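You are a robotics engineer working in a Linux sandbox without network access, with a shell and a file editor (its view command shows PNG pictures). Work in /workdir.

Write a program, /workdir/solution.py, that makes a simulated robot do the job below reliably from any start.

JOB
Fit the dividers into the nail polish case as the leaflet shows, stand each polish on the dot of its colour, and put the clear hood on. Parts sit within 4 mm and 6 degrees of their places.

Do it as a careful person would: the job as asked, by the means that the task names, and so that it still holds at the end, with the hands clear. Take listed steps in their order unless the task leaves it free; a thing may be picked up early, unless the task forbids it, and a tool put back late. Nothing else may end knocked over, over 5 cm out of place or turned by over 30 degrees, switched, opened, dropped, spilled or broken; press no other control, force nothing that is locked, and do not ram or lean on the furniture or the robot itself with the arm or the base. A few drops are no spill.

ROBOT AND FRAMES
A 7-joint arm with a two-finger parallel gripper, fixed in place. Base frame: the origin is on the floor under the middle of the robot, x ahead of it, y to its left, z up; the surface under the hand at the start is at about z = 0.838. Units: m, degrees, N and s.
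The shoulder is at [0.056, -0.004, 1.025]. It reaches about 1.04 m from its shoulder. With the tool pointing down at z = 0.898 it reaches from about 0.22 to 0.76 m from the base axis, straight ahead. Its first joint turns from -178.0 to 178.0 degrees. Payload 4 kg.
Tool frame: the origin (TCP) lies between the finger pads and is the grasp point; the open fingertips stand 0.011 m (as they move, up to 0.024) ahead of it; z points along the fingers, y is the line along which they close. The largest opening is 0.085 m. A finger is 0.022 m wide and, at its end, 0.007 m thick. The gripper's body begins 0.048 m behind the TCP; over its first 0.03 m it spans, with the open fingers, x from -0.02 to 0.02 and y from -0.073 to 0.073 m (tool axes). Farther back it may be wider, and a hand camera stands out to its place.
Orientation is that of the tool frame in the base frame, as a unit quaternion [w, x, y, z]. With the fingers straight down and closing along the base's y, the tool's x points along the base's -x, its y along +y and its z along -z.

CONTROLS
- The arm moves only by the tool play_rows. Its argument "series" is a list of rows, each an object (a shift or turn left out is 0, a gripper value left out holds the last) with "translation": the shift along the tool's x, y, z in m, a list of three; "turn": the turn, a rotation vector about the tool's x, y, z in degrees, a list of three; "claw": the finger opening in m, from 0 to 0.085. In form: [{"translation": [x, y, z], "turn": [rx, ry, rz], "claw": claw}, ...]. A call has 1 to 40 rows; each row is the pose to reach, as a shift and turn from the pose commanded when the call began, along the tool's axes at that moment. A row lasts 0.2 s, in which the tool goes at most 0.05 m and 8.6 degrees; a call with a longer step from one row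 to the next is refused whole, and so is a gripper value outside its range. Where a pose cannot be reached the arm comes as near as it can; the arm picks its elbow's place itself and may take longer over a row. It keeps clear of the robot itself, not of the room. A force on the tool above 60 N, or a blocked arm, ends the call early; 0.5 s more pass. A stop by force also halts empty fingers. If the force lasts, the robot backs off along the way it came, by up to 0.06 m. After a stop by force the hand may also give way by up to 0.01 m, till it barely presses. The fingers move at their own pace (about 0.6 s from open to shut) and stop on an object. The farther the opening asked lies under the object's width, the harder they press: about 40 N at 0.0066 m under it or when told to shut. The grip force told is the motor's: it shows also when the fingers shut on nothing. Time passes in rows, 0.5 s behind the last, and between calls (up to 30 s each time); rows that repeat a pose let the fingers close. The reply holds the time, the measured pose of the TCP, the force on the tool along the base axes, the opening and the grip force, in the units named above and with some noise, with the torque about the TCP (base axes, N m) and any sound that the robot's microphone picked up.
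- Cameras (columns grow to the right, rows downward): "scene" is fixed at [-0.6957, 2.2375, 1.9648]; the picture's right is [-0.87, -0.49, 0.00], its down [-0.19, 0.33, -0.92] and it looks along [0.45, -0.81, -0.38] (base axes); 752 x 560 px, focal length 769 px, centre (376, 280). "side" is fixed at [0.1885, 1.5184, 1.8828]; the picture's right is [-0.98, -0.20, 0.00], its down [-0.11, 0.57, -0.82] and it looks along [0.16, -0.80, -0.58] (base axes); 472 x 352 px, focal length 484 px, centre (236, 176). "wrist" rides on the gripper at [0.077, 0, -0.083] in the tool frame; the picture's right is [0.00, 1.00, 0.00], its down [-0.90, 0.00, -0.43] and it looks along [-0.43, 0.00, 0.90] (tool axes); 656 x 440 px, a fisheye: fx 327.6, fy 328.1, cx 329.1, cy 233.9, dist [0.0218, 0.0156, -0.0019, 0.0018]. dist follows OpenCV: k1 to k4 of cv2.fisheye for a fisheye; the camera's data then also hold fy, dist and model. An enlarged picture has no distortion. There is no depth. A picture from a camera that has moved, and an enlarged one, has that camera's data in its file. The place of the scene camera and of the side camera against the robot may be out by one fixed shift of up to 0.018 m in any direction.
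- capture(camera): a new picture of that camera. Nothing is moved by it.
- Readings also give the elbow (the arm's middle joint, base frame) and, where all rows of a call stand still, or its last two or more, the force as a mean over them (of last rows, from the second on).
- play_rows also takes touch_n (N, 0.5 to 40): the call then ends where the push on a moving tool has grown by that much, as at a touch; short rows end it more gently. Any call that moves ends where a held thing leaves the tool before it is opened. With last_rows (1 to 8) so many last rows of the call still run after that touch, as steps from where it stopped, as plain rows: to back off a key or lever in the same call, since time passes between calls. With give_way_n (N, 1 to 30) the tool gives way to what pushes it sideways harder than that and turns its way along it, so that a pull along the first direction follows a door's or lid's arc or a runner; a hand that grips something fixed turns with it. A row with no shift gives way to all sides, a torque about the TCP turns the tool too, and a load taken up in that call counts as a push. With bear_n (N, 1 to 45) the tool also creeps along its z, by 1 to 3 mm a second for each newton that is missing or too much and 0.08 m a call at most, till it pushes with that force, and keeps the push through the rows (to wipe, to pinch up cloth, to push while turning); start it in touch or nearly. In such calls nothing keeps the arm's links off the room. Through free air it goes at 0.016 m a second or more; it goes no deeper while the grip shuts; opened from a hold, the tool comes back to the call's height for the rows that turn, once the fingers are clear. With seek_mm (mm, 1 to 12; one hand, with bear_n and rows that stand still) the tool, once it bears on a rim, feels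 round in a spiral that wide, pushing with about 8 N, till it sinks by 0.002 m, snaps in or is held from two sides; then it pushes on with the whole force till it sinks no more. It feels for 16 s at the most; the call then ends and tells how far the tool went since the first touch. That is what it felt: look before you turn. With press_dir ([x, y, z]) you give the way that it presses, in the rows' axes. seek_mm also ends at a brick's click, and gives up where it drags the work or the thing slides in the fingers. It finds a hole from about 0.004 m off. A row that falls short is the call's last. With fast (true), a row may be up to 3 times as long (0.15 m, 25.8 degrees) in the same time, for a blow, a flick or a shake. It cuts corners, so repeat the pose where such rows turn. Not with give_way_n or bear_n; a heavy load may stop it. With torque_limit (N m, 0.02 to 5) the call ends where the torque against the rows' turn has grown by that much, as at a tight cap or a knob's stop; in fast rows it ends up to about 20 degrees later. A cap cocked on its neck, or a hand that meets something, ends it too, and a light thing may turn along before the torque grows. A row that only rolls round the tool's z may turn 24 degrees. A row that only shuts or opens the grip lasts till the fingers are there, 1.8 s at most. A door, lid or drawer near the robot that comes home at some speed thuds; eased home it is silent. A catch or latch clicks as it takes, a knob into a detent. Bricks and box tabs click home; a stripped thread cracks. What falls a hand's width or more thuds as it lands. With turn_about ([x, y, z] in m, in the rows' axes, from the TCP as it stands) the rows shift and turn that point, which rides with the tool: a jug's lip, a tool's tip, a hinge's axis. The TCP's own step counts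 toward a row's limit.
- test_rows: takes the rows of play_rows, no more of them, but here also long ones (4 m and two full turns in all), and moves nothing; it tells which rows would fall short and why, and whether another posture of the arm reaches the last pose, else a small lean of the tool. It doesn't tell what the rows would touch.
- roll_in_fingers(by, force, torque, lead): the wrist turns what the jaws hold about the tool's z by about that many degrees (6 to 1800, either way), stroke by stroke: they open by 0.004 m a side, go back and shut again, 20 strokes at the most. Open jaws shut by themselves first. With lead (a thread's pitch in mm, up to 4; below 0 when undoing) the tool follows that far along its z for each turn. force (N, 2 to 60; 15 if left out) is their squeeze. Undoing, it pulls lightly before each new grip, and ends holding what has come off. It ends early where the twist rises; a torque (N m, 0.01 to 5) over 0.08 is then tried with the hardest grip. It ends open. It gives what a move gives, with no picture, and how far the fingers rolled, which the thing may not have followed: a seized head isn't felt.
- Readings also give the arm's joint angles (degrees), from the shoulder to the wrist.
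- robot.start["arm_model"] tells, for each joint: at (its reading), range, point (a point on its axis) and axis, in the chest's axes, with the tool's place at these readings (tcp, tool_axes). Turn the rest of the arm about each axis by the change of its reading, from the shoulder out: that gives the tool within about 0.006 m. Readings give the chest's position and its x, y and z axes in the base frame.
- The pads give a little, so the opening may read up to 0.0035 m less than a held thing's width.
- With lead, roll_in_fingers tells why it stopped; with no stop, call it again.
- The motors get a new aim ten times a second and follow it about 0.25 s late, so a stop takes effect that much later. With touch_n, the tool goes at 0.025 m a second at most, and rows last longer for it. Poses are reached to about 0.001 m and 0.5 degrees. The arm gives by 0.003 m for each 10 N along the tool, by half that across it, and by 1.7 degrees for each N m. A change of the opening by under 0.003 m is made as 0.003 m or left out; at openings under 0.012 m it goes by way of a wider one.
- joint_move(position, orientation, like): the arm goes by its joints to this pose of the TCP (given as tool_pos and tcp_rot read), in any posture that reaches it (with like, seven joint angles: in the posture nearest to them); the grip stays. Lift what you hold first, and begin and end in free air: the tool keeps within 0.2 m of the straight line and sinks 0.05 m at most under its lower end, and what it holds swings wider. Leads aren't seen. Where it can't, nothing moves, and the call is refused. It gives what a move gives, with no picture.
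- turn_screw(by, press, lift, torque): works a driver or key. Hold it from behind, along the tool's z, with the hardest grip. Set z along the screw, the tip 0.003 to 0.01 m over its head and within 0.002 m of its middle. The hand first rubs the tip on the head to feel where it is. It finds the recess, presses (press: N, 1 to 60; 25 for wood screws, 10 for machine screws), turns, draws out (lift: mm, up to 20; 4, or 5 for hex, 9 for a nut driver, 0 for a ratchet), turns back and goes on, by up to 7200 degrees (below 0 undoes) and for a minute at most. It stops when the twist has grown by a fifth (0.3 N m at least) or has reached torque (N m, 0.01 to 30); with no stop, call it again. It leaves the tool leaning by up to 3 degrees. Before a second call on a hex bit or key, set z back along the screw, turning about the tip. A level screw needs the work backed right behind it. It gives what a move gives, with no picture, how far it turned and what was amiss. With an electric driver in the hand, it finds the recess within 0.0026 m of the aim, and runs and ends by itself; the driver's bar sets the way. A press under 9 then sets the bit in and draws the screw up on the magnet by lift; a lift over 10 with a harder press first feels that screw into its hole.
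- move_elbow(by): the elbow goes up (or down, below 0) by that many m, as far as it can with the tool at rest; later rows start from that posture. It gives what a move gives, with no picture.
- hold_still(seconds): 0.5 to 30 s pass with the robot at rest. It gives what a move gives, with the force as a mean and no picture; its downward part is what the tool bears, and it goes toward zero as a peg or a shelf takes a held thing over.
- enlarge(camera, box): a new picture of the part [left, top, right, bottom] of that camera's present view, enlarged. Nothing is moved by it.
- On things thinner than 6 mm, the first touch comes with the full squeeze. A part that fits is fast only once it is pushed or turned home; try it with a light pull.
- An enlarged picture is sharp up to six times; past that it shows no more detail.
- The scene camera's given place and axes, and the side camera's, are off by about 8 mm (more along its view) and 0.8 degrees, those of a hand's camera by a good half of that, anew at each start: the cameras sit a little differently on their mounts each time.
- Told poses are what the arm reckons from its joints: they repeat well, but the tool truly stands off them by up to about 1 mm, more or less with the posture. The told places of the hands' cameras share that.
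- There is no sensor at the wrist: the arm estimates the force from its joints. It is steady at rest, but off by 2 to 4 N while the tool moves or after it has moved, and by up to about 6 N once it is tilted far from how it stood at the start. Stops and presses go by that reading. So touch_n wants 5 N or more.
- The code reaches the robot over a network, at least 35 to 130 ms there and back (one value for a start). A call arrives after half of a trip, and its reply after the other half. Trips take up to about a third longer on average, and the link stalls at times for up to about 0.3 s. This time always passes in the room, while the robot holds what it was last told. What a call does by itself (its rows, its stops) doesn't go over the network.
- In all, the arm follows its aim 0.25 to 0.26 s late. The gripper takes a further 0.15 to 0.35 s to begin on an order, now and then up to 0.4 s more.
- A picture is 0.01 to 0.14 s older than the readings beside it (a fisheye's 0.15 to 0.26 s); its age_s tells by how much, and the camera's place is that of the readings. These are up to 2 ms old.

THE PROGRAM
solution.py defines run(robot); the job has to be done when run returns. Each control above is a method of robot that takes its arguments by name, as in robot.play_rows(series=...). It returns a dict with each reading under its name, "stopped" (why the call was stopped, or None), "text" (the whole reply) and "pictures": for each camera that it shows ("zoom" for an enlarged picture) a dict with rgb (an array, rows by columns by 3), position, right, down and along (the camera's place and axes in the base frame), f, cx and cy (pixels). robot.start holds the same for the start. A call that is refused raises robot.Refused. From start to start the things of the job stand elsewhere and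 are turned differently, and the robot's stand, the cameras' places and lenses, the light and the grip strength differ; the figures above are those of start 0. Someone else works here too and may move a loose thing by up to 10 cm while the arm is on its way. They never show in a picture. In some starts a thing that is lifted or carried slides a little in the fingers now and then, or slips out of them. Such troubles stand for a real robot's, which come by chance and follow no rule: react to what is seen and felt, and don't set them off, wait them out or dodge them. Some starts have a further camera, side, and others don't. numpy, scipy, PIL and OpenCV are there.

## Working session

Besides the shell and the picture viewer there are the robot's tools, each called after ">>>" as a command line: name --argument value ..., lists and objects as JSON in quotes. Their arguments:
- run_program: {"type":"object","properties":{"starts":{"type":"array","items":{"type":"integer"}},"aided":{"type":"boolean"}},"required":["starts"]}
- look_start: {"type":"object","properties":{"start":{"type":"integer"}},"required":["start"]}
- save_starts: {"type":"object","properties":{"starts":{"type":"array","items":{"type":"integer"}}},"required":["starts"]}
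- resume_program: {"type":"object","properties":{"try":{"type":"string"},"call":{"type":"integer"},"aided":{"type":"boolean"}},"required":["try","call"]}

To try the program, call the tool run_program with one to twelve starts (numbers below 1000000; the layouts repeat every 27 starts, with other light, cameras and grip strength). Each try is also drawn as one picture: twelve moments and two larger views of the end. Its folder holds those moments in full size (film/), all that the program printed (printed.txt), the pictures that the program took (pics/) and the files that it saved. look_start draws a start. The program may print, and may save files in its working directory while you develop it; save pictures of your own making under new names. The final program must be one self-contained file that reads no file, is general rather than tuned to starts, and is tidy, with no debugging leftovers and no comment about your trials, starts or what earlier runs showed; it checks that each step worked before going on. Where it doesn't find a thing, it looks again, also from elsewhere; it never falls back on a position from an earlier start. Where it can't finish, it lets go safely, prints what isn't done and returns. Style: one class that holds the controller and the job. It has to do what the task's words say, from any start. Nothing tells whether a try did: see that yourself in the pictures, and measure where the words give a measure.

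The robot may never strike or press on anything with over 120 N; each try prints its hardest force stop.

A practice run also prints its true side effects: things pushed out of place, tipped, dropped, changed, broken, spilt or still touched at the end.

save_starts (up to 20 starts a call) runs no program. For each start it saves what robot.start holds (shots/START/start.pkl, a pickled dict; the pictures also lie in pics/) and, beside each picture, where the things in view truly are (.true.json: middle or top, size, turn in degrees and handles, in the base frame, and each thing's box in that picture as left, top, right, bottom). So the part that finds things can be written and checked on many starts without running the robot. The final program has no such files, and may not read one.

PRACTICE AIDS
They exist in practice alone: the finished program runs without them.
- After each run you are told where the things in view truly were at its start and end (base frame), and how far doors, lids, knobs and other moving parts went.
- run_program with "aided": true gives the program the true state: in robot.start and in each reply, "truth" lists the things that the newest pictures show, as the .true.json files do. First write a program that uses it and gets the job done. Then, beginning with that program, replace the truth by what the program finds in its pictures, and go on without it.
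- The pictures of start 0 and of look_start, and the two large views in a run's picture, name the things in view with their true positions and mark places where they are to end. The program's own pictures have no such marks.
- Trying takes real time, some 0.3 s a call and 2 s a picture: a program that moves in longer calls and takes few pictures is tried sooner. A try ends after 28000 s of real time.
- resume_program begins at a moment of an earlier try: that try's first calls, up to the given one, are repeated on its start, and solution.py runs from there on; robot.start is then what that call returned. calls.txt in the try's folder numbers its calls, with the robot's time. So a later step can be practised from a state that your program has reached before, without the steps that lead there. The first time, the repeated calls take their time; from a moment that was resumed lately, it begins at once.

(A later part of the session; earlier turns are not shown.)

>>> run_program --starts '[218,219,220,221,222,223,224,225]' --aided true

```text
start 218: the program ran to its end; ended at 747 s after 413 calls; force stops 0; side effects: none; picture: runs/038_start218/film.png
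truly, at the start (base frame, m): nail polish case middle [0.477, 0.418, 0.861], turned -45.0 degrees; long grey divider middle [0.594, 0.332, 0.863], turned 40.0 degrees; short brown divider middle [0.643, 0.274, 0.863], turned 40.0 degrees; long grey divider middle [0.618, 0.303, 0.863], turned 40.0 degrees; short brown divider middle [0.668, 0.245, 0.863], turned 40.0 degrees; blue nail polish middle [0.193, 0.669, 0.882], turned -81.0 degrees; yellow nail polish middle [0.256, 0.64, 0.882], turned 117.0 degrees; pink nail polish middle [0.355, 0.687, 0.882], turned -10.0 degrees; teal nail polish middle [0.429, 0.576, 0.882], turned -133.0 degrees; red nail polish middle [0.362, 0.482, 0.882], turned -45.0 degrees; white nail polish middle [0.288, 0.546, 0.882], turned 95.0 degrees; purple nail polish middle [0.387, 0.622, 0.882], turned 116.0 degrees; orange nail polish middle [0.377, 0.555, 0.882], turned -32.0 degrees; green nail polish middle [0.236, 0.728, 0.882], turned 61.0 degrees; clear hood middle [0.732, 0.169, 0.898], turned -50.0 degrees; polish board middle [0.318, 0.608, 0.842], turned -45.0 degrees
truly, at the end (base frame, m): nail polish case middle [0.477, 0.418, 0.861], turned -45.0 degrees; long grey divider middle [0.491, 0.432, 0.867], turned -45.0 degrees; short brown divider middle [0.494, 0.403, 0.867], turned 45.0 degrees; long grey divider middle [0.463, 0.404, 0.867], turned -45.0 degrees; short brown divider middle [0.461, 0.434, 0.867], turned 45.0 degrees; blue nail polish middle [0.506, 0.447, 0.886], turned -82.0 degrees; yellow nail polish middle [0.482, 0.359, 0.886], turned 87.0 degrees; pink nail polish middle [0.446, 0.451, 0.886], turned -13.0 degrees; teal nail polish middle [0.538, 0.415, 0.886], turned -119.0 degrees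; red nail polish middle [0.417, 0.423, 0.886], turned -57.0 degrees; white nail polish middle [0.477, 0.419, 0.886], turned 79.0 degrees; purple nail polish middle [0.473, 0.48, 0.886], turned 70.0 degrees; orange nail polish middle [0.448, 0.391, 0.886], turned -62.0 degrees; green nail polish middle [0.511, 0.386, 0.886], turned 16.0 degrees; clear hood middle [0.478, 0.418, 0.902], turned -45.0 degrees; straightener jaw middle [0.687, 0.516, 0.886], turned to 8.0 degrees (shut 0.0, open 8.0)
truly, parts that move: wax warmer dial turns from 0 (shut) to 180 (open) degrees: 0 at the start, 0 to 0 on the way, 0 at the end; straightener jaw turns from 0 (shut) to 8 (open) degrees: 8 at the start, 8 to 8 on the way, 8 at the end; steamer nozzle turns from 0 (shut) to 30 (open) degrees: -0 at the start, -0 to -0 on the way, -0 at the end; make-up mirror head turns from 0 (shut) to 25 (open) degrees: 0 at the start, 0 to 0 on the way, 0 at the end; facial steamer power button slides from 0 (shut) to 2 (open) mm: -0 at the start, -0 to -0 on the way, -0 at the end
Trouble: the hood part slipped out of the fingers
The case is assembled.

start 219: the program ran to its end; ended at 829 s after 449 calls; force stops 0; side effects: none; picture: runs/038_start219/film.png
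truly, at the start (base frame, m): nail polish case middle [0.367, 0.434, 0.861], turned -43.0 degrees; long grey divider middle [0.437, 0.309, 0.863], turned 50.0 degrees; short brown divider middle [0.496, 0.261, 0.863], turned 50.0 degrees; long grey divider middle [0.466, 0.285, 0.863], turned 50.0 degrees; short brown divider middle [0.525, 0.237, 0.863], turned 50.0 degrees; blue nail polish middle [0.068, 0.683, 0.882], turned 59.0 degrees; yellow nail polish middle [0.153, 0.494, 0.852], turned 137.0 degrees; pink nail polish middle [0.129, 0.76, 0.882], turned 47.0 degrees; teal nail polish middle [0.355, 0.598, 0.882], turned 67.0 degrees; red nail polish middle [0.26, 0.496, 0.882], turned 137.0 degrees; white nail polish middle [0.202, 0.641, 0.882], turned 35.0 degrees; purple nail polish middle [0.151, 0.703, 0.882], turned 165.0 degrees; orange nail polish middle [0.235, 0.688, 0.882], turned 56.0 degrees; green nail polish middle [0.312, 0.637, 0.882], turned 6.0 degrees; clear hood middle [0.602, 0.173, 0.898], turned -40.0 degrees; divider board middle [0.542, 0.223, 0.848], turned -40.0 degrees
truly, at the end (base frame, m): nail polish case middle [0.367, 0.434, 0.861], turned -43.0 degrees; long grey divider middle [0.381, 0.449, 0.867], turned 137.0 degrees; short brown divider middle [0.384, 0.419, 0.867], turned 47.0 degrees; long grey divider middle [0.353, 0.42, 0.867], turned 137.0 degrees; short brown divider middle [0.35, 0.45, 0.867], turned 47.0 degrees; blue nail polish middle [0.394, 0.466, 0.886], turned 145.0 degrees; yellow nail polish middle [0.375, 0.376, 0.886], turned -79.0 degrees; pink nail polish middle [0.333, 0.466, 0.886], turned -74.0 degrees; teal nail polish middle [0.427, 0.433, 0.886], turned -22.0 degrees; red nail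 polish middle [0.306, 0.437, 0.886], turned 124.0 degrees; white nail polish middle [0.367, 0.435, 0.886], turned 21.0 degrees; purple nail polish middle [0.36, 0.495, 0.886], turned 137.0 degrees; orange nail polish middle [0.34, 0.405, 0.886], turned 23.0 degrees; green nail polish middle [0.401, 0.402, 0.886], turned -142.0 degrees; clear hood middle [0.368, 0.435, 0.902], turned -43.0 degrees; straightener jaw middle [0.58, 0.551, 0.886], turned to 8.0 degrees (shut 0.0, open 8.0)
truly, parts that move: wax warmer dial turns from 0 (shut) to 180 (open) degrees: 0 at the start, 0 to 0 on the way, 0 at the end; straightener jaw turns from 0 (shut) to 8 (open) degrees: 8 at the start, 8 to 8 on the way, 8 at the end; steamer nozzle turns from 0 (shut) to 30 (open) degrees: -0 at the start, -0 to -0 on the way, -0 at the end; make-up mirror head turns from 0 (shut) to 25 (open) degrees: 0 at the start, 0 to 0 on the way, 0 at the end; nail drawer slides from 0 (shut) to 360 (open) mm: 0 at the start, 0 to 0 on the way, 0 at the end; facial steamer power button slides from 0 (shut) to 2 (open) mm: -0 at the start, -0 to -0 on the way, -0 at the end
Trouble: the blue part slipped out of the fingers
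The case is assembled.

start 220: the program ran to its end; ended at 766 s after 384 calls; force stops 0; side effects: none; picture: runs/038_start220/film.png
truly, at the start (base frame, m): nail polish case middle [0.453, 0.339, 0.861], turned -51.0 degrees; long grey divider middle [0.607, 0.292, 0.863], turned 46.0 degrees; short brown divider middle [0.662, 0.239, 0.863], turned 46.0 degrees; long grey divider middle [0.634, 0.265, 0.863], turned 46.0 degrees; short brown divider middle [0.689, 0.212, 0.863], turned 46.0 degrees; blue nail polish middle [0.215, 0.564, 0.882], turned -151.0 degrees; yellow nail polish middle [0.313, 0.602, 0.882], turned 39.0 degrees; pink nail polish middle [0.429, 0.543, 0.882], turned -154.0 degrees; teal nail polish middle [0.37, 0.58, 0.882], turned 106.0 degrees; red nail polish middle [0.303, 0.527, 0.882], turned 120.0 degrees; white nail polish middle [0.21, 0.7, 0.882], turned 66.0 degrees; purple nail polish middle [0.274, 0.48, 0.882], turned -94.0 degrees; orange nail polish middle [0.401, 0.491, 0.882], turned -11.0 degrees; green nail polish middle [0.323, 0.75, 0.852], turned 139.0 degrees; clear hood middle [0.761, 0.143, 0.898], turned -44.0 degrees
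truly, at the end (base frame, m): nail polish case middle [0.453, 0.339, 0.861], turned -51.0 degrees; long grey divider middle [0.469, 0.351, 0.867], turned 129.0 degrees; short brown divider middle [0.468, 0.321, 0.867], turned 39.0 degrees; long grey divider middle [0.438, 0.326, 0.867], turned 129.0 degrees; short brown divider middle [0.439, 0.357, 0.867], turned 39.0 degrees; blue nail polish middle [0.484, 0.364, 0.886], turned 173.0 degrees; yellow nail polish middle [0.452, 0.278, 0.886], turned -11.0 degrees; pink nail polish middle [0.425, 0.375, 0.886], turned -55.0 degrees; teal nail polish middle [0.514, 0.329, 0.886], turned -35.0 degrees; red nail polish middle [0.393, 0.35, 0.886], turned 99.0 degrees; white nail polish middle [0.453, 0.339, 0.886], turned -61.0 degrees; purple nail polish middle [0.456, 0.4, 0.886], turned -115.0 degrees; orange nail polish middle [0.422, 0.313, 0.886], turned -32.0 degrees; green nail polish middle [0.482, 0.303, 0.886], turned 97.0 degrees; clear hood middle [0.453, 0.339, 0.902], turned -51.0 degrees; straightener jaw middle [0.651, 0.48, 0.886], turned to 8.0 degrees (shut 0.0, open 8.0)
truly, parts that move: wax warmer dial turns from 0 (shut) to 180 (open) degrees: 0 at the start, 0 to 0 on the way, 0 at the end; straightener jaw turns from 0 (shut) to 8 (open) degrees: 8 at the start, 8 to 8 on the way, 8 at the end; steamer nozzle turns from 0 (shut) to 30 (open) degrees: -0 at the start, -0 to -0 on the way, -0 at the end; make-up mirror head turns from 0 (shut) to 25 (open) degrees: 0 at the start, 0 to 0 on the way, 0 at the end; hair straightener switch slides from 0 (shut) to 10 (open) mm: 0 at the start, 0 to 0 on the way, 0 at the end; facial steamer power button slides from 0 (shut) to 2 (open) mm: -0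 at the start, -0 to -0 on the way, -0 at the end
The case is assembled.

start 221: the program ran to its end; ended at 744 s after 384 calls; force stops 0; side effects: none; picture: runs/038_start221/film.png
truly, at the start (base frame, m): nail polish case middle [0.55, 0.05, 0.861], turned -90.0 degrees; long grey divider middle [0.505, -0.096, 0.863], turned 11.0 degrees; short brown divider middle [0.519, -0.17, 0.863], turned 11.0 degrees; long grey divider middle [0.512, -0.133, 0.863], turned 11.0 degrees; short brown divider middle [0.526, -0.208, 0.863], turned 11.0 degrees; blue nail polish middle [0.421, 0.441, 0.852], turned 90.0 degrees; yellow nail polish middle [0.404, 0.374, 0.852], turned -89.0 degrees; pink nail polish middle [0.628, 0.448, 0.882], turned -125.0 degrees; teal nail polish middle [0.628, 0.38, 0.882], turned -166.0 degrees; red nail polish middle [0.507, 0.229, 0.882], turned -19.0 degrees; white nail polish middle [0.591, 0.165, 0.882], turned 119.0 degrees; purple nail polish middle [0.515, 0.315, 0.882], turned 55.0 degrees; orange nail polish middle [0.629, 0.232, 0.882], turned 126.0 degrees; green nail polish middle [0.612, 0.321, 0.882], turned -18.0 degrees; clear hood middle [0.544, -0.306, 0.898], turned -79.0 degrees; divider board middle [0.53, -0.229, 0.848], turned -79.0 degrees
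truly, at the end (base frame, m): nail polish case middle [0.55, 0.05, 0.861], turned -90.0 degrees; long grey divider middle [0.57, 0.05, 0.867], turned 90.0 degrees; short brown divider middle [0.551, 0.027, 0.867], turned 0.0 degrees; long grey divider middle [0.53, 0.05, 0.867], turned 90.0 degrees; short brown divider middle [0.551, 0.073, 0.867], turned 0.0 degrees; blue nail polish middle [0.592, 0.05, 0.886], turned -110.0 degrees; yellow nail polish middle [0.511, 0.004, 0.886], turned 54.0 degrees; pink nail polish middle [0.55, 0.096, 0.886], turned 115.0 degrees; teal nail polish middle [0.591, 0.005, 0.886], turned 149.0 degrees; red nail polish middle [0.511, 0.096, 0.886], turned -49.0 degrees; white nail polish middle [0.55, 0.05, 0.886], turned 59.0 degrees; purple nail polish middle [0.59, 0.096, 0.886], turned 71.0 degrees; orange nail polish middle [0.51, 0.05, 0.886], turned -9.0 degrees; green nail polish middle [0.55, 0.005, 0.886], turned -95.0 degrees; clear hood middle [0.551, 0.05, 0.902], turned -90.0 degrees; straightener jaw middle [0.75, -0.021, 0.886], turned to 8.0 degrees (shut 0.0, open 8.0)
truly, parts that move: straightener jaw turns from 0 (shut) to 8 (open) degrees: 8 at the start, 8 to 8 on the way, 8 at the end; wax warmer dial turns from 0 (shut) to 180 (open) degrees: 0 at the start, 0 to 0 on the way, 0 at the end; steamer nozzle turns from 0 (shut) to 30 (open) degrees: -0 at the start, -0 to -0 on the way, -0 at the end; make-up mirror head turns from 0 (shut) to 25 (open) degrees: 0 at the start, 0 to 0 on the way, 0 at the end; facial steamer power button slides from 0 (shut) to 2 (open) mm: -0 at the start, -0 to -0 on the way, -0 at the end; nail drawer slides from 0 (shut) to 360 (open) mm: 0 at the start, 0 to 0 on the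 way, 0 at the end
The case is assembled.

start 222: the program ran to its end; ended at 659 s after 353 calls; force stops 0; side effects: none; picture: runs/038_start222/film.png
truly, at the start (base frame, m): nail polish case middle [0.467, 0.401, 0.861], turned -45.0 degrees; long grey divider middle [0.548, 0.279, 0.863], turned 48.0 degrees; short brown divider middle [0.604, 0.228, 0.863], turned 48.0 degrees; long grey divider middle [0.576, 0.254, 0.863], turned 48.0 degrees; short brown divider middle [0.632, 0.203, 0.863], turned 48.0 degrees; blue nail polish middle [0.337, 0.676, 0.882], turned 118.0 degrees; yellow nail polish middle [0.372, 0.478, 0.882], turned 109.0 degrees; pink nail polish middle [0.253, 0.744, 0.882], turned 112.0 degrees; teal nail polish middle [0.199, 0.634, 0.882], turned 107.0 degrees; red nail polish middle [0.346, 0.551, 0.882], turned -138.0 degrees; white nail polish middle [0.228, 0.583, 0.882], turned -146.0 degrees; purple nail polish middle [0.292, 0.635, 0.882], turned -94.0 degrees; orange nail polish middle [0.432, 0.562, 0.882], turned -111.0 degrees; green nail polish middle [0.378, 0.641, 0.882], turned 41.0 degrees; clear hood middle [0.706, 0.135, 0.898], turned -42.0 degrees; polish board middle [0.308, 0.605, 0.842], turned -48.0 degrees
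truly, at the end (base frame, m): nail polish case middle [0.467, 0.401, 0.861], turned -45.0 degrees; long grey divider middle [0.481, 0.415, 0.867], turned -45.0 degrees; short brown divider middle [0.484, 0.385, 0.867], turned 45.0 degrees; long grey divider middle [0.453, 0.387, 0.867], turned -45.0 degrees; short brown divider middle [0.451, 0.417, 0.867], turned 45.0 degrees; blue nail polish middle [0.495, 0.43, 0.886], turned 73.0 degrees; yellow nail polish middle [0.472, 0.339, 0.886], turned 93.0 degrees; pink nail polish middle [0.432, 0.433, 0.886], turned 6.0 degrees; teal nail polish middle [0.528, 0.396, 0.886], turned 107.0 degrees; red nail polish middle [0.407, 0.405, 0.886], turned -152.0 degrees; white nail polish middle [0.467, 0.4, 0.886], turned -176.0 degrees; purple nail polish middle [0.463, 0.463, 0.886], turned -125.0 degrees; orange nail polish middle [0.438, 0.373, 0.886], turned 113.0 degrees; green nail polish middle [0.498, 0.369, 0.886], turned -4.0 degrees; clear hood middle [0.467, 0.401, 0.902], turned -45.0 degrees; straightener jaw middle [0.687, 0.516, 0.886], turned to 8.0 degrees (shut 0.0, open 8.0)
truly, parts that move: wax warmer dial turns from 0 (shut) to 180 (open) degrees: 0 at the start, 0 to 0 on the way, 0 at the end; straightener jaw turns from 0 (shut) to 8 (open) degrees: 8 at the start, 8 to 8 on the way, 8 at the end; steamer nozzle turns from 0 (shut) to 30 (open) degrees: -0 at the start, -0 to -0 on the way, -0 at the end; make-up mirror head turns from 0 (shut) to 25 (open) degrees: 0 at the start, 0 to 0 on the way, 0 at the end; facial steamer power button slides from 0 (shut) to 2 (open) mm: -0 at the start, -0 to -0 on the way, -0 at the end
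The case is assembled.

start 223: the program ran to its end; ended at 741 s after 414 calls; force stops 0; side effects: none; picture: runs/038_start223/film.png
truly, at the start (base frame, m): nail polish case middle [0.541, 0.05, 0.861], turned -92.0 degrees; long grey divider middle [0.604, -0.132, 0.863], turned 3.0 degrees; short brown divider middle [0.608, -0.208, 0.863], turned 3.0 degrees; long grey divider middle [0.606, -0.17, 0.863], turned 3.0 degrees; short brown divider middle [0.61, -0.245, 0.863], turned 3.0 degrees; blue nail polish middle [0.407, 0.308, 0.852], turned -95.0 degrees; yellow nail polish middle [0.478, 0.187, 0.882], turned -74.0 degrees; pink nail polish middle [0.53, 0.335, 0.882], turned -55.0 degrees; teal nail polish middle [0.472, 0.358, 0.882], turned 79.0 degrees; red nail polish middle [0.628, 0.193, 0.882], turned -136.0 degrees; white nail polish middle [0.515, 0.251, 0.882], turned -65.0 degrees; purple nail polish middle [0.57, 0.259, 0.882], turned -52.0 degrees; orange nail polish middle [0.618, 0.351, 0.882], turned -1.0 degrees; green nail polish middle [0.624, 0.284, 0.882], turned -112.0 degrees; clear hood middle [0.615, -0.345, 0.898], turned -87.0 degrees
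truly, at the end (base frame, m): nail polish case middle [0.541, 0.05, 0.861], turned -92.0 degrees; long grey divider middle [0.562, 0.049, 0.867], turned 88.0 degrees; short brown divider middle [0.541, 0.027, 0.867], turned -1.0 degrees; long grey divider middle [0.521, 0.05, 0.867], turned 88.0 degrees; short brown divider middle [0.542, 0.073, 0.867], turned -2.0 degrees; blue nail polish middle [0.581, 0.048, 0.886], turned 90.0 degrees; yellow nail polish middle [0.5, 0.006, 0.886], turned -106.0 degrees; pink nail polish middle [0.543, 0.097, 0.886], turned -87.0 degrees; teal nail polish middle [0.581, 0.003, 0.886], turned 32.0 degrees; red nail polish middle [0.503, 0.098, 0.886], turned 132.0 degrees; white nail polish middle [0.542, 0.049, 0.886], turned -101.0 degrees; purple nail polish middle [0.582, 0.095, 0.886], turned -53.0 degrees; orange nail polish middle [0.503, 0.052, 0.886], turned -78.0 degrees; green nail polish middle [0.54, 0.005, 0.886], turned 111.0 degrees; clear hood middle [0.543, 0.049, 0.902], turned -92.0 degrees; straightener jaw middle [0.75, -0.021, 0.886], turned to 8.0 degrees (shut 0.0, open 8.0)
truly, parts that move: straightener jaw turns from 0 (shut) to 8 (open) degrees: 8 at the start, 8 to 8 on the way, 8 at the end; wax warmer dial turns from 0 (shut) to 180 (open) degrees: 0 at the start, 0 to 0 on the way, 0 at the end; steamer nozzle turns from 0 (shut) to 30 (open) degrees: -0 at the start, -0 to -0 on the way, -0 at the end; make-up mirror head turns from 0 (shut) to 25 (open) degrees: 0 at the start, 0 to 0 on the way, 0 at the end; hair straightener switch slides from 0 (shut) to 10 (open) mm: 0 at the start, 0 to 0 on the way, 0 at the end; nail drawer slides from 0 (shut) to 360 (open) mm: 0 at the start, 0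 to 0 on the way, 0 at the end
Trouble: the purple part slipped out of the fingers
The case is assembled.

start 224: the program ran to its end; ended at 894 s after 490 calls; force stops 0; side effects: none; picture: runs/038_start224/film.png
truly, at the start (base frame, m): nail polish case middle [0.584, -0.093, 0.861], turned -95.0 degrees; long grey divider middle [0.528, -0.227, 0.863], turned 4.0 degrees; short brown divider middle [0.533, -0.303, 0.863], turned 4.0 degrees; long grey divider middle [0.531, -0.265, 0.863], turned 4.0 degrees; short brown divider middle [0.536, -0.341, 0.863], turned 4.0 degrees; blue nail polish middle [0.634, 0.097, 0.882], turned -160.0 degrees; yellow nail polish middle [0.589, 0.166, 0.882], turned -91.0 degrees; pink nail polish middle [0.644, 0.196, 0.882], turned -62.0 degrees; teal nail polish middle [0.703, 0.079, 0.88], turned 174.0 degrees; red nail polish middle [0.462, 0.214, 0.852], turned 86.0 degrees; white nail polish middle [0.611, 0.259, 0.882], turned -45.0 degrees; purple nail polish middle [0.527, 0.08, 0.882], turned 11.0 degrees; orange nail polish middle [0.61, 0.035, 0.882], turned -90.0 degrees; green nail polish middle [0.464, 0.293, 0.852], turned -91.0 degrees; clear hood middle [0.542, -0.441, 0.898], turned -86.0 degrees; divider board middle [0.537, -0.363, 0.848], turned -86.0 degrees
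truly, at the end (base frame, m): nail polish case middle [0.584, -0.093, 0.861], turned -95.0 degrees; long grey divider middle [0.605, -0.095, 0.867], turned -95.0 degrees; short brown divider middle [0.583, -0.116, 0.867], turned -4.0 degrees; long grey divider middle [0.565, -0.092, 0.867], turned -95.0 degrees; short brown divider middle [0.587, -0.07, 0.867], turned -4.0 degrees; blue nail polish middle [0.625, -0.095, 0.886], turned 119.0 degrees; yellow nail polish middle [0.542, -0.135, 0.886], turned -126.0 degrees; pink nail polish middle [0.588, -0.046, 0.886], turned -98.0 degrees; teal nail polish middle [0.621, -0.143, 0.886], turned -46.0 degrees; red nail polish middle [0.547, -0.044, 0.886], turned 26.0 degrees; white nail polish middle [0.584, -0.093, 0.886], turned -1.0 degrees; purple nail polish middle [0.628, -0.05, 0.886], turned -58.0 degrees; orange nail polish middle [0.545, -0.09, 0.886], turned -95.0 degrees; green nail polish middle [0.58, -0.14, 0.886], turned 142.0 degrees; clear hood middle [0.584, -0.094, 0.902], turned -95.0 degrees; straightener jaw middle [0.8, -0.171, 0.886], turned to 8.0 degrees (shut 0.0, open 8.0)
truly, parts that move: wax warmer dial turns from 0 (shut) to 180 (open) degrees: 0 at the start, 0 to 0 on the way, 0 at the end; straightener jaw turns from 0 (shut) to 8 (open) degrees: 8 at the start, 8 to 8 on the way, 8 at the end; steamer nozzle turns from 0 (shut) to 30 (open) degrees: -0 at the start, -0 to -0 on the way, -0 at the end; make-up mirror head turns from 0 (shut) to 25 (open) degrees: 0 at the start, 0 to 0 on the way, 0 at the end; nail drawer slides from 0 (shut) to 360 (open) mm: 0 at the start, 0 to 0 on the way, 0 at the end
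Trouble: the teal part slipped out of the fingers
Trouble: the red part slipped out of the fingers
The case is assembled.

start 225: the program ran to its end; ended at 681 s after 383 calls; force stops 0; side effects: none; picture: runs/038_start225/film.png
truly, at the start (base frame, m): nail polish case middle [0.498, 0.01, 0.861], turned -91.0 degrees; long grey divider middle [0.481, -0.121, 0.863], turned -1.0 degrees; short brown divider middle [0.479, -0.197, 0.863], turned -1.0 degrees; long grey divider middle [0.48, -0.159, 0.863], turned -1.0 degrees; short brown divider middle [0.478, -0.235, 0.863], turned -1.0 degrees; blue nail polish middle [0.49, 0.373, 0.882], turned -87.0 degrees; yellow nail polish middle [0.407, 0.314, 0.852], turned -88.0 degrees; pink nail polish middle [0.521, 0.286, 0.882], turned 109.0 degrees; teal nail polish middle [0.511, 0.136, 0.882], turned -165.0 degrees; red nail polish middle [0.588, 0.268, 0.882], turned 165.0 degrees; white nail polish middle [0.553, 0.377, 0.882], turned -87.0 degrees; purple nail polish middle [0.516, 0.206, 0.882], turned -11.0 degrees; orange nail polish middle [0.628, 0.212, 0.882], turned 60.0 degrees; green nail polish middle [0.6, 0.369, 0.882], turned 177.0 degrees; clear hood middle [0.476, -0.335, 0.898], turned -91.0 degrees; polish board middle [0.555, 0.257, 0.842], turned -87.0 degrees
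truly, at the end (base frame, m): nail polish case middle [0.498, 0.01, 0.861], turned -91.0 degrees; long grey divider middle [0.518, 0.009, 0.867], turned 89.0 degrees; short brown divider middle [0.498, -0.013, 0.867], turned -2.0 degrees; long grey divider middle [0.478, 0.01, 0.867], turned 89.0 degrees; short brown divider middle [0.498, 0.033, 0.867], turned -1.0 degrees; blue nail polish middle [0.538, 0.009, 0.886], turned -13.0 degrees; yellow nail polish middle [0.457, -0.036, 0.886], turned 19.0 degrees; pink nail polish middle [0.5, 0.056, 0.886], turned 78.0 degrees; teal nail polish middle [0.538, -0.037, 0.886], turned 179.0 degrees; red nail polish middle [0.46, 0.058, 0.886], turned 118.0 degrees; white nail polish middle [0.499, 0.01, 0.886], turned -43.0 degrees; purple nail polish middle [0.539, 0.055, 0.886], turned -43.0 degrees; orange nail polish middle [0.459, 0.011, 0.886], turned -106.0 degrees; green nail polish middle [0.496, -0.036, 0.886], turned -109.0 degrees; clear hood middle [0.498, 0.01, 0.902], turned -91.0 degrees; straightener jaw middle [0.75, -0.071, 0.886], turned to 8.0 degrees (shut 0.0, open 8.0)
truly, parts that move: wax warmer dial turns from 0 (shut) to 180 (open) degrees: 0 at the start, 0 to 0 on the way, 0 at the end; straightener jaw turns from 0 (shut) to 8 (open) degrees: 8 at the start, 8 to 8 on the way, 8 at the end; steamer nozzle turns from 0 (shut) to 30 (open) degrees: -0 at the start, -0 to -0 on the way, -0 at the end; make-up mirror head turns from 0 (shut) to 25 (open) degrees: 0 at the start, 0 to 0 on the way, 0 at the end; nail drawer slides from 0 (shut) to 360 (open) mm: 0 at the start, 0 to 0 on the way, 0 at the end
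The case is assembled.
```

```bash
cd /workdir; cat fin.py | head -40; python3 fin.py 038 2>&1 | tail -20; for r in runs/038_*; do echo "$r $(grep -c PLAN $r/log.txt) plans; bumps $(grep -c BUMP $r/log.txt); lowered: $(grep lowered $r/log.txt | awk '{printf "%.0f ", $3*1000}')"; done
```

```text
"""python3 fin.py runs...: true final errors (aided recordings)"""
from dev import *
def final(run):
    R=records(run); last={}
    for _,_,rep in R:
        cnt={}
        for t in rep.get('truth',[]): cnt.setdefault(t['name'],[]).append(t)
        for k,v in cnt.items():
            if k not in last or len(v)>=len(last[k]): last[k]=v
    if 'nail polish case' not in last: return run+' no truth'
    c=last['nail polish case'][0]; case=flat_pose(*c['centre'][:2],FLOOR,np.radians(c['yaw'])); out=[]; worst=0
    for name in STEPS:
        k=kind_of(name); ts=last.get({'grey':'long grey divider','brown':'short brown divider','hood':'clear hood'}.get(k,k+' nail polish'),[])
        seat=case@seat_of(name); mid=seat[:3,3]+UP*{'grey':.017,'brown':.017,'hood':.052}.get(k,.036)
        if not ts: out.append(name+' ?'); continue
        t=min(ts,key=lambda t:np.linalg.norm(mid-t['centre'])); e=(np.array(t['centre'])-mid)@case[:3,:3]*1e3
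        ang=max(t['tilt'],0 if k in DOTS else abs(wrap(t['yaw']-np.degrees(azimuth(seat[:3,0])),180)))
        worst=max(worst,np.linalg.norm(e))
        if np.linalg.norm(e)>2.2 or ang>2: out.append('%s %s a%d'%(name,e.round(1),ang))
    return '%s worst %.1f calls %d t %.0f %s'%(run,worst,len(R),[r['t'] for _,_,r in R if 't' in r][-1],out)
if __name__=='__main__':
    for run in sys.argv[1:]: print(final(run))
038 no truth
runs/038_start218 16 plans; bumps 0; lowered: -0 0 -1 0 30 -1 -1 0 -1 1 0 -3 -1 0 0 1 
runs/038_start219 18 plans; bumps 0; lowered: -0 -0 -1 0 -0 -1 -1 1 0 -1 0 0 0 0 -0 -0 2 
runs/038_start220 18 plans; bumps 0; lowered: 0 2 -1 1 -0 -0 0 0 1 0 0 0 -0 0 0 1 
runs/038_start221 17 plans; bumps 0; lowered: -1 -1 -2 0 -2 0 -0 0 -1 -0 0 -0 -1 -1 -1 -1 0 
runs/038_start222 15 plans; bumps 0; lowered: -0 -1 -1 2 30 -1 -0 2 0 0 0 -1 0 -0 0 1 
runs/038_start223 16 plans; bumps 0; lowered: 2 4 -1 1 -1 -0 1 0 -1 -1 0 0 -2 -1 1 
runs/038_start224 18 plans; bumps 0; lowered: -1 -1 -1 -0 -1 0 -1 -0 0 5 -0 -0 -0 -0 2 1 
runs/038_start225 16 plans; bumps 0; lowered: -0 -0 -1 2 30 -1 -0 -1 -0 -0 -0 -0 0 -1 -1 -1 2 
```

View /workdir/runs/038_start224/film.png

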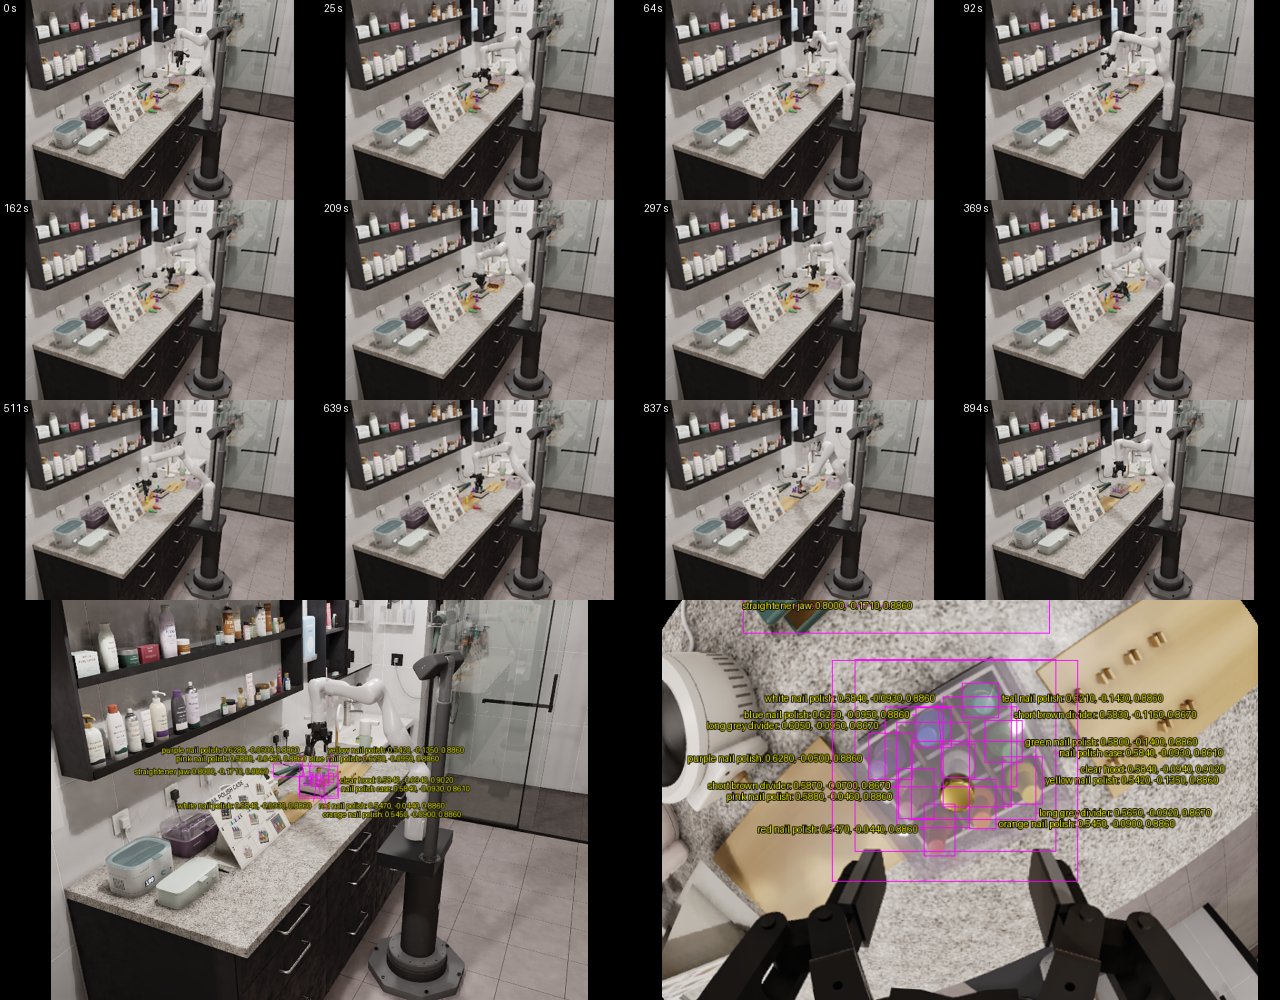

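```bash
cd /workdir && OMP_NUM_THREADS=1 python3 fin.py $(cd runs; ls -d 038_*) | cut -c1-200; for r in runs/038_*; do echo $r; grep -E "again brown|in hand brown|lowered|case again" $r/log.txt | awk '/in hand brown/{print prev; print; f=2; next} f&&/case again/{print} f&&/lowered/{print; f=0} /again brown/{prev=$0} ' | sed 's/ tilt \[[^]]*\]//g; s/  */ /g' | cut -c1-120 | tail -n +5 | uniq; done 2>&1 | head -70
```

```text
038_start218 worst 2.0 calls 414 t 747 []
038_start219 worst 3.1 calls 450 t 828 ['blue [-2.1  1.8  0. ] a0', 'yellow [-0.6  3.   0. ] a0']
038_start220 worst 1.1 calls 385 t 766 []
038_start221 worst 2.0 calls 385 t 743 []
038_start222 worst 2.5 calls 354 t 659 ['pink [-1.4 -2.1  0. ] a0']
038_start223 worst 2.2 calls 415 t 740 ['hood [0.9 2.  0. ] a0']
038_start224 worst 1.9 calls 491 t 894 []
038_start225 worst 1.8 calls 384 t 681 []
runs/038_start218
[201] again brown 2 0.8809 1.0 d[ 0.2 -2.1 -0. ] r[-0.3 0. 0. ] [669.7 243.4 846. ] yaw 40.3
[208] in hand brown 2 0.791 d[-0.2 0.4 0.4] r[0. 0.4 0.1] [450.3 422.8 924.3] yaw 44.9
[209] case again 0.8575 d[ 0.3 -0.1 0. ] r[-0. -0. -0.1] [478.2 418. 850. ] yaw -44.9
[212] lowered 0.0304
[201] again brown 2 0.8809 1.0 d[ 0.2 -2.1 -0. ] r[-0.3 0. 0. ] [669.7 243.4 846. ] yaw 40.3
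[215] in hand brown 2 0.893 d[0.4 0.1 0.5] r[0. 0.1 0.1] [450.6 422.5 925. ] yaw 45.0
[216] case again 0.8609 d[-0. 0.3 0. ] r[-0. -0. -0.] [478.4 418.2 850. ] yaw -45.0
[219] lowered -0.0009
runs/038_start219
[147] again brown 2 0.8526 1.0 d[-0.1 -0.2 0. ] r[ 0.8 -0. -0.2] [525.1 237.2 846. ] yaw 50.4
[154] in hand brown 2 0.8706 d[ 0.4 -0.1 0.1] r[0. 0.4 0.1] [339.6 440.4 925.3] yaw 46.9
[155] case again 0.772 d[ 0. 0.1 -0. ] r[-0. 0. 0.1] [366.9 435.3 850. ] yaw -43.1
[158] lowered -0.0003
runs/038_start220
[142] again brown 2 0.9227 1.0 d[ 0. -1. -0.] r[-0.2 0. -0.1] [690.1 212.4 846. ] yaw 45.8
[149] in hand brown 2 0.8714 d[-0. 0.1 0.4] r[-0. 0. 0.1] [426. 346.8 923.7] yaw 38.8
[150] case again 0.8987 d[-0. -0.2 0. ] r[-0. -0. 0.1] [453.1 339.2 849.9] yaw -51.3
[153] lowered -0.0005
runs/038_start221
[140] again brown 2 0.8828 1.0 d[-0. 0.2 -0. ] r[-0.3 -0. 0. ] [ 525.1 -207.4 846. ] yaw 10.8
[147] in hand brown 2 0.8138 d[-0.2 -0. 1.4] r[ 0. 0.4 -0.1] [533.7 72.6 923.8] yaw 0.3
[148] case again 0.759 d[-0.4 0.5 -0. ] r[-0. 0. 0.3] [550.1 49.7 850. ] yaw -89.7
[151] lowered -0.0016
runs/038_start222
[141] again brown 2 0.8901 1.0 d[-0.1 -1.5 -0. ] r[-0.5 -0. -0.1] [633.4 202. 846. ] yaw 47.5
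[148] in hand brown 2 0.8859 d[0.2 0.5 0.9] r[ 0. -0.1 0.1] [439.7 405.9 923.4] yaw 44.7
[149] case again 0.868 d[ 0.4 0.9 -0. ] r[-0. 0. 0.] [467.8 401.2 849.9] yaw -45.4
[152] lowered 0.0301
[141] again brown 2 0.8901 1.0 d[-0.1 -1.5 -0. ] r[-0.5 -0. -0.1] [633.4 202. 846. ] yaw 47.5
[155] in hand brown 2 0.8898 d[-0.9 0. -0.1] r[-0. -0. 0.] [440. 406. 925.3] yaw 44.7
[156] case again 0.8862 d[-0.1 -0.4 -0. ] r[-0. 0. -0.] [467.4 401. 849.9] yaw -45.4
[159] lowered -0.0008
runs/038_start223
[146] again brown 2 0.8201 1.0 d[ 0.2 -4.5 -0. ] r[-0.7 0. 0.2] [ 610. -247.3 838. ] yaw 2.8
[153] in hand brown 2 0.7575 d[ 1.5 0.2 -7.3] r[0. 0. 0.1] [526.8 72.6 933.5] yaw -1.4
[154] case again 0.8641 d[ 0.2 -0.5 0. ] r[-0. -0. 0.] [541.7 49.4 850. ] yaw -91.7
[146] again brown 2 0.8201 1.0 d[ 0.2 -4.5 -0. ] r[-0.7 0. 0.2] [ 610. -247.3 838. ] yaw 2.8
[156] in hand brown 2 0.8517 d[-0. 0.1 -0.1] r[ 0. 0. -0.] [525.8 72.9 925.4] yaw -1.4
[157] case again 0.863 d[-0.2 0.5 0. ] r[-0. 0. -0.] [542.2 49.6 850. ] yaw -91.7
[160] lowered -0.0006
runs/038_start224
[164] again brown 2 0.9134 1.0 d[ 0.2 -1.1 -0. ] r[ 0.4 -0. 0.2] [ 536.1 -341.6 846. ] yaw 3.6
[171] in hand brown 2 0.7437 d[ 1.7 0. 17.5] r[0. 2.5 0.2] [573. -68.7 907.7] yaw -4.7
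[172] case again 0.8261 d[-0.2 -0.2 -0. ] r[-0. 0. -0.1] [584.2 -92.7 850. ] yaw -94.7
[164] again brown 2 0.9134 1.0 d[ 0.2 -1.1 -0. ] r[ 0.4 -0. 0.2] [ 536.1 -341.6 846. ] yaw 3.6
[174] in hand brown 2 0.8476 d[ 0. -0.1 2.8] r[ 0. -2. 0.2] [567.6 -68.6 922.5] yaw -4.8
[175] case again 0.7734 d[ 0. 0.3 -0. ] r[-0. 0. 0.] [584.5 -92.7 850. ] yaw -94.6
[178] lowered -0.0009
runs/038_start225
[152] again brown 2 0.9279 1.0 d[0.1 2.7 0. ] r[ 0.5 -0. -0.5] [ 477.7 -237.2 846.1] yaw 178.4
[159] in hand brown 2 0.8427 d[ 0.3 -0. 0.9] r[-0. -0. -0.] [483.4 32.5 924.2] yaw -1.2
[160] case again 0.742 d[ 0.5 0.5 -0. ] r[-0. 0. -0.2] [498.9 9.2 850. ] yaw -91.5
[163] lowered 0.0305
[152] again brown 2 0.9279 1.0 d[0.1 2.7 0. ] r[ 0.5 -0. -0.5] [ 477.7 -237.2 846.1] yaw 178.4
[166] in hand brown 2 0.8409 d[-0.2 -0.1 0.1] r[-0. -0. -0.] [483. 32.5 925.6] yaw -1.2
[167] case again 0.7831 d[-0.2 -0. -0. ] r[-0. 0. 0.1] [498.8 9.4 850. ] yaw -91.4
[170] lowered -0.0011
```

```bash
cd /workdir && python3 - <<'E'
import glob,re,collections
C=collections.Counter()
for r in sorted(glob.glob('runs/03[0458]_*')+glob.glob('runs/037_*')+glob.glob('runs/027_*')):
    try: L=open(r+'/log.txt').read().split('\n')
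    except: continue
    cur=None; seq=[]
    for l in L+['PLAN x seat']:
        m=re.search(r'PLAN (\w+)( \d)? (seat|\[)',l)
        if m:
            if cur and seq: C[(r[5:8] in('037','038'),cur,''.join(seq))]+=1
            cur=(m.group(1)+(m.group(2) or '')) if m.group(3)=='seat' else None; seq=[]
            if cur and cur.split()[0] not in('grey','brown','hood'): cur='bottle'
        m=re.search(r'lowered (\S+)',l)
        if m: h=float(m.group(1)); seq.append('B' if h>.012 else 'd' if h<-.0055 else 'o')
for k in sorted(C): print(k,C[k])
E
grep -n "blue\|yellow" runs/038_start219/log.txt | grep -v candidate | sed 's/ tilt \[[^]]*\]//g; s/  */ /g' | cut -c1-150
```

```text
(False, 'bottle', 'BBBBBB') 1
(False, 'bottle', 'o') 206
(False, 'brown 1', 'BBBBBBBBBo') 3
(False, 'brown 1', 'BBBBBBBBBoo') 1
(False, 'brown 1', 'Bo') 6
(False, 'brown 1', 'o') 22
(False, 'brown 2', 'Bo') 7
(False, 'brown 2', 'dddo') 1
(False, 'brown 2', 'o') 20
(False, 'grey 1', 'BBo') 1
(False, 'grey 1', 'o') 30
(False, 'grey 2', 'BBBBo') 1
(False, 'grey 2', 'BBo') 1
(False, 'grey 2', 'o') 29
(False, 'hood', 'o') 19
(True, 'bottle', 'o') 76
(True, 'brown 1', 'BBBBBBBBBo') 3
(True, 'brown 1', 'Bo') 2
(True, 'brown 1', 'o') 14
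(True, 'brown 2', 'Bo') 4
(True, 'brown 2', 'o') 12
(True, 'grey 1', 'o') 16
(True, 'grey 2', 'o') 16
(True, 'hood', 'o') 8
239:[184] PLAN blue seat m22.9 e1.70 w16 lean 15>15 q7 -109>44 [0. 0. 0.09]
242:[186] again blue 0.6688 0.4902 d[ 0.8 -1.1 -0. ] r[ 0. -0. -0.] [ 66.9 683.5 846. ] yaw -0.0
249:[192] LOST blue [ 214.3 556.1 1008.9] yaw -16.7 stopped in row 8: the held thing left the tool; the commanded pose is now the measured one
250:[192] TROUBLE the blue part slipped out of the fingers 
317:[244] PLAN blue [ 53.5 545.8 852.7] yaw 82.3 m14.2 e3.00 w72 lean 0>0 q7 65>-12 [0. 0. 0.09]
320:[246] again blue 0.6353 0.6396 d[-0.1 0. 0.8] r[-0. 0.1 0. ] [131.7 534.2 852.7] yaw 149.4
328:[253] in hand blue 0.3884 d[ 0.2 -0.1 1. ] r[-0. -0. 0.1] [ 53.9 545.6 941.8] yaw 82.2
336:[260] again blue 0.6212 0.6398 d[3.4 0. 0.2] r[-0. -0.1 -0. ] [ 53.8 549.2 852.7] yaw 82.5
337:[260] PLAN blue seat m20.2 e2.31 w16 lean 40>50 q7 49>-125 [0. 0. 0.09]
340:[262] again blue 0.6884 0.7602 d[-0.4 -0. 0.5] r[-0. -0.2 -0. ] [ 53.2 548.9 852.7] yaw 82.6
349:[270] in hand blue 0.7373 d[-0.6 -0.1 0.7] r[0. 0.8 0. ] [395.3 464.6 939.4] yaw -28.0
359:[279] again blue 0.4543 0.4716 d[-0.9 1.6 -0. ] r[-0. -0. 0.] [394.6 466.1 850. ] yaw -43.1
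360:[279] SEAT blue 1.7235
454:[352] PLAN yellow seat m20.7 e1.90 w16 lean 20>70 q7 -74>14 [0. 0. 0.09]
458:[355] again yellow 0.6286 0.6929 d[ 0. 0. -1.3] r[-0. -1.8 -0. ] [178.7 518.9 852.7] yaw 133.1
466:[362] in hand yellow 0.7763 d[-0.1 0.2 0.4] r[-0. -0.9 0. ] [375.1 376.8 940. ] yaw -88.2
476:[371] again yellow 0.6694 0.3365 d[ 0.7 -1.1 0. ] r[ 0. 0. -0.] [374.6 375.1 850. ] yaw -43.1
477:[371] SEAT yellow 2.2998
532:[413] again blue 0.4761 0.7273 d[-1.9 2.2 0. ] r[-0. -0. -0.] [394.3 466.9 850. ] yaw -43.1
533:[413] SEAT blue 2.8796
542:[413] again yellow 0.4909 0.597 d[-0.3 2.5 0. ] r[-0. -0. 0.] [374.5 376.2 850. ] yaw -43.1
543:[413] SEAT yellow 2.4677
```

```bash
cd /workdir && cat > t119.py <<'E'
import glob,re,collections,numpy as np
A=[]
for r in sorted(glob.glob('runs/03[0458]_*')+glob.glob('runs/02[067]_*')):
    try: L=open(r+'/log.txt').read().split('\n')
    except: continue
    cur=None
    for i,l in enumerate(L):
        m=re.search(r'PLAN (\w+) seat .* w(\d+) lean (\d+)>(\d+) q7 \S+>(\S+)',l)
        if m and m.group(1)!='hood': cur=m.groups(); ca=None
        if cur and 'in hand '+cur[0] in l and 'case again' in L[i+1]: ca=L[i+1]
        if cur and 'SEAT '+cur[0] in l:
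            d=re.search(r'd\[([^]]*)\]',L[i-1]); c=ca and re.search(r'again (\S+) d\[([^]]*)\]',ca)
            A.append((r[5:],cur[0],int(cur[3]),float(l.split()[-1]),d and d.group(1),c and c.groups())); cur=None
for lo,hi in((0,10),(10,35),(35,55),(55,100)):
    e=np.array([a[3] for a in A if lo<=a[2]<hi and a[3]<100]); print(lo,hi,len(e),np.percentile(e,[50,90,100]).round(1),(e>2.5).sum(),(e>3).sum())
for a in A:
    if a[2]>=35 or a[3]>2.3: print(*a)
E
python3 t119.py
```

```text
0 10 245 [0.7 1.2 2.3] 0 0
10 35 108 [0.7 1.4 2.4] 0 0
35 55 14 [0.9 1.6 1.9] 0 0
55 100 52 [1.2 3.4 5. ] 11 8
020_start100 white 60 1.4279 -0.6  1.3  0.  ('0.5796', '-1.   0.2 -0. ')
020_start100 orange 70 2.3759  0.3 -0.5  0.  ('0.4991', '0.5 1.8 0. ')
020_start105 blue 50 1.4436  0.7 -0.2  0.  ('0.7352', '-0.5  0.6 -0. ')
020_start105 yellow 70 1.1378 -0.2  0.6  0.  ('0.5933', '-1.1 -0.9  0. ')
020_start112 green 70 0.1942 -0.2 -0.5 -0.  ('0.5858', '-0.2 -0.4 -0. ')
020_start115 blue 45 0.2933 -0.5  0.   0.  ('0.6987', '-0.5  0.1  0. ')
020_start96 blue 50 0.851  0.8 -0.1 -0.  ('0.7627', '-0.1 -0.1  0. ')
020_start96 yellow 70 1.3354 -0.  -0.8  0.  ('0.4775', ' 0.7 -0.4 -0. ')
020_start98 green 60 4.9716  2.  -2.1 -0.  ('0.5446', ' 0.7  2.7 -0. ')
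026_start162 blue 60 0.638 0.7 0.6 0.  ('0.7403', '-0.3  0.8  0. ')
026_start162 yellow 70 2.0752 -2.1 -1.2  0.  ('0.4746', '-2.6  2.6  0. ')
026_start162 red 70 2.025 1.  0.8 0.  ('0.4634', '-0.5  2.8 -0. ')
026_start163 yellow 70 3.5386  0.1 -0.4  0.  ('0.4574', '-0.3  1.1 -0. ')
026_start164 green 35 0.8484 1.1 0.  0.  ('0.5434', ' 0.2 -0.4  0. ')
026_start164 pink 55 0.921 0.9 1.6 0.  ('0.5925', '0.  0.8 0. ')
026_start165 pink 55 1.6159 0.6 0.3 0.  ('0.5651', '-0.8 -0.1 -0. ')
026_start165 yellow 70 0.986 -0.7 -0.6  0.  ('0.5912', '-0.2  0.2 -0. ')
026_start167 blue 55 0.5906 0.6 0.  0.  ('0.7215', '-0.4  0.2 -0. ')
026_start167 yellow 55 1.1752 0.5 0.3 0.  ('0.5899', ' 0.4  0.3 -0. ')
026_start169 blue 55 1.0191  1.2 -0.3  0.  ('0.7503', '-0.8 -0.2 -0. ')
026_start171 white 70 0.8374  0.8  0.4 -0.  ('0.5717', ' 0.2 -0.3 -0. ')
026_start171 yellow 70 0.2261 -0.3  0.1  0.  ('0.5651', ' 0.7  0.  -0. ')
027_start173 blue 50 0.9849  1.1 -1.2  0.  ('0.7935', '-0.2  0.1 -0. ')
027_start174 orange 70 3.2945 -1.3 -1.2 -0.  ('0.4099', '0.5 1.2 0. ')
027_start177 blue 50 1.9253  2.4 -0.4  0.  ('0.7235', ' 0.6 -0.3 -0. ')
027_start179 green 55 0.4282  0.3 -0.3  0.  ('0.7281', ' 0.7 -0.4 -0. ')
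027_start180 teal 70 0.2588  0.6 -0.3  0.  ('0.3699', '-0.1 -0.4 -0. ')
027_start180 blue 70 0.6681 -0.9 -0.2  0.  ('0.7705', '-0.8  0.1 -0. ')
027_start181 white 60 2.6528 -0.3  0.5  0.  ('0.5707', ' 2.3 -0.6 -0. ')
027_start181 orange 70 3.1074 -0.3 -1.5 -0.  ('0.5607', '2.4 1.2 0. ')
030_start183 teal 65 3.8418  0.  -0.3 -0.  ('0.5123', '-0.2 -0.1  0. ')
030_start186 blue 50 0.5949 -0.  -0.7  0.  ('0.6871', '-0.9 -0.6 -0. ')
030_start186 yellow 70 2.1464 -2.  -0.5  0.  ('0.5296', '-0.6 -1.5 -0. ')
030_start187 pink 60 2.9581 2.4 0.5 0.  ('0.6687', '-0.4 -0.5  0. ')
034_start111 pink 35 0.8721  0.2 -0.5  0.  ('0.5473', ' 0.3  0.3 -0. ')
035_start111 yellow 70 0.3947 -1.1  0.5  0.  ('0.579', '-1.6 -0.4 -0. ')
035_start196 teal 70 1.2637 -0.7 -0.1  0.  ('0.7782', '-1.1 -1.2  0. ')
035_start196 blue 55 1.2095 0.4 0.2 0.  ('0.6984', '-0.3  0.8  0. ')
035_start196 yellow 55 2.4008 1.2 0.2 0.  ('0.6517', '-1.3  1.4  0. ')
035_start196 orange 70 1.8126 1.  0.8 0.  ('0.5555', '-1.1  1.6  0. ')
035_start196 red 60 0.2457 0.3 1.9 0.  ('0.5506', '0.2 1.4 0. ')
035_start197 blue 45 0.7929 0.3 0.4 0.  ('0.8328', '-0.3  0.5  0. ')
035_start197 green 65 0.9117  0.6 -0.2  0.  ('0.5079', '-0.7 -0.9 -0. ')
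035_start197 orange 70 0.5111 1.2 1.3 0.  ('0.6042', '1.3 1.6 0. ')
035_start197 red 70 1.8161 1.1 2.  0.  ('0.6163', '-1.1  1.5 -0. ')
035_start198 green 65 0.4657 -1.2  1.3  0.  ('0.5491', '-0.9  1.7  0. ')
035_start199 teal 65 1.1411 -0.1  1.4  0.  ('0.6473', ' 0.1  0.3 -0. ')
035_start199 blue 65 1.1599 -1.1  0.6  0.  ('0.8333', ' 0.4  0.2 -0. ')
035_start199 purple 45 1.1405  0.7 -0.8 -0.  ('0.7929', ' 0.2 -0.5  0. ')
035_start199 white 50 0.3066 0.4 0.3 0.  ('0.7349', ' 0.1  0.1 -0. ')
035_start199 pink 55 1.3776 0.9 1.6 0.  ('0.6447', '-0.   0.4  0. ')
035_start199 orange 60 0.9516  0.8 -0.   0.  ('0.5986', '-0.2  0.8  0. ')
035_start200 blue 50 0.9982 -0.7  0.3  0.  ('0.7639', ' 0.5 -0.  -0. ')
035_start200 white 65 1.1822 0.7 0.9 0.  ('0.6673', ' 0.4 -0.2 -0. ')
035_start200 orange 65 2.8466 -1.2 -0.1  0.  ('0.5689', ' 0.6  0.9 -0. ')
035_start200 red 45 0.621 1. 1. 0. ('0.6689', '0.4 0.7 0. ')
035_start201 orange 70 4.1006 -2.1 -1.2 -0.  ('0.4988', '0.9 1.4 0. ')
038_start219 blue 50 1.7235 -0.9  1.6 -0.  ('0.8725', '-0. -0.  0.')
038_start219 yellow 70 2.2998  0.7 -1.1  0.  ('0.491', '-0.6 -2.1 -0. ')
038_start220 green 60 0.7568 -0.1 -0.6  0.  ('0.5478', '-0.4 -0.2 -0. ')
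038_start221 blue 55 0.9009 -1.  -0.1  0.  ('0.624', '-0.  -0.9 -0. ')
038_start221 yellow 65 3.4055 -1.2 -1.3 -0.  ('0.548', ' 2.  -1.5 -0. ')
038_start221 orange 15 2.3953 -2.1  1.1 -0.  ('0.765', '-0.1  0.6  0. ')
038_start223 blue 55 1.8934 1.7 0.  0.  ('0.7829', '-1.1  0.3 -0. ')
038_start224 green 65 0.4825 -0.2  0.3  0.  ('0.5406', '-0.5 -0.1  0. ')
038_start224 red 70 1.5214 0.9 0.3 0.  ('0.6357', '2.6 1.3 0. ')
038_start225 yellow 70 3.4444 -3.5 -1.  -0.  ('0.4517', '-0.7 -0.1 -0. ')
```

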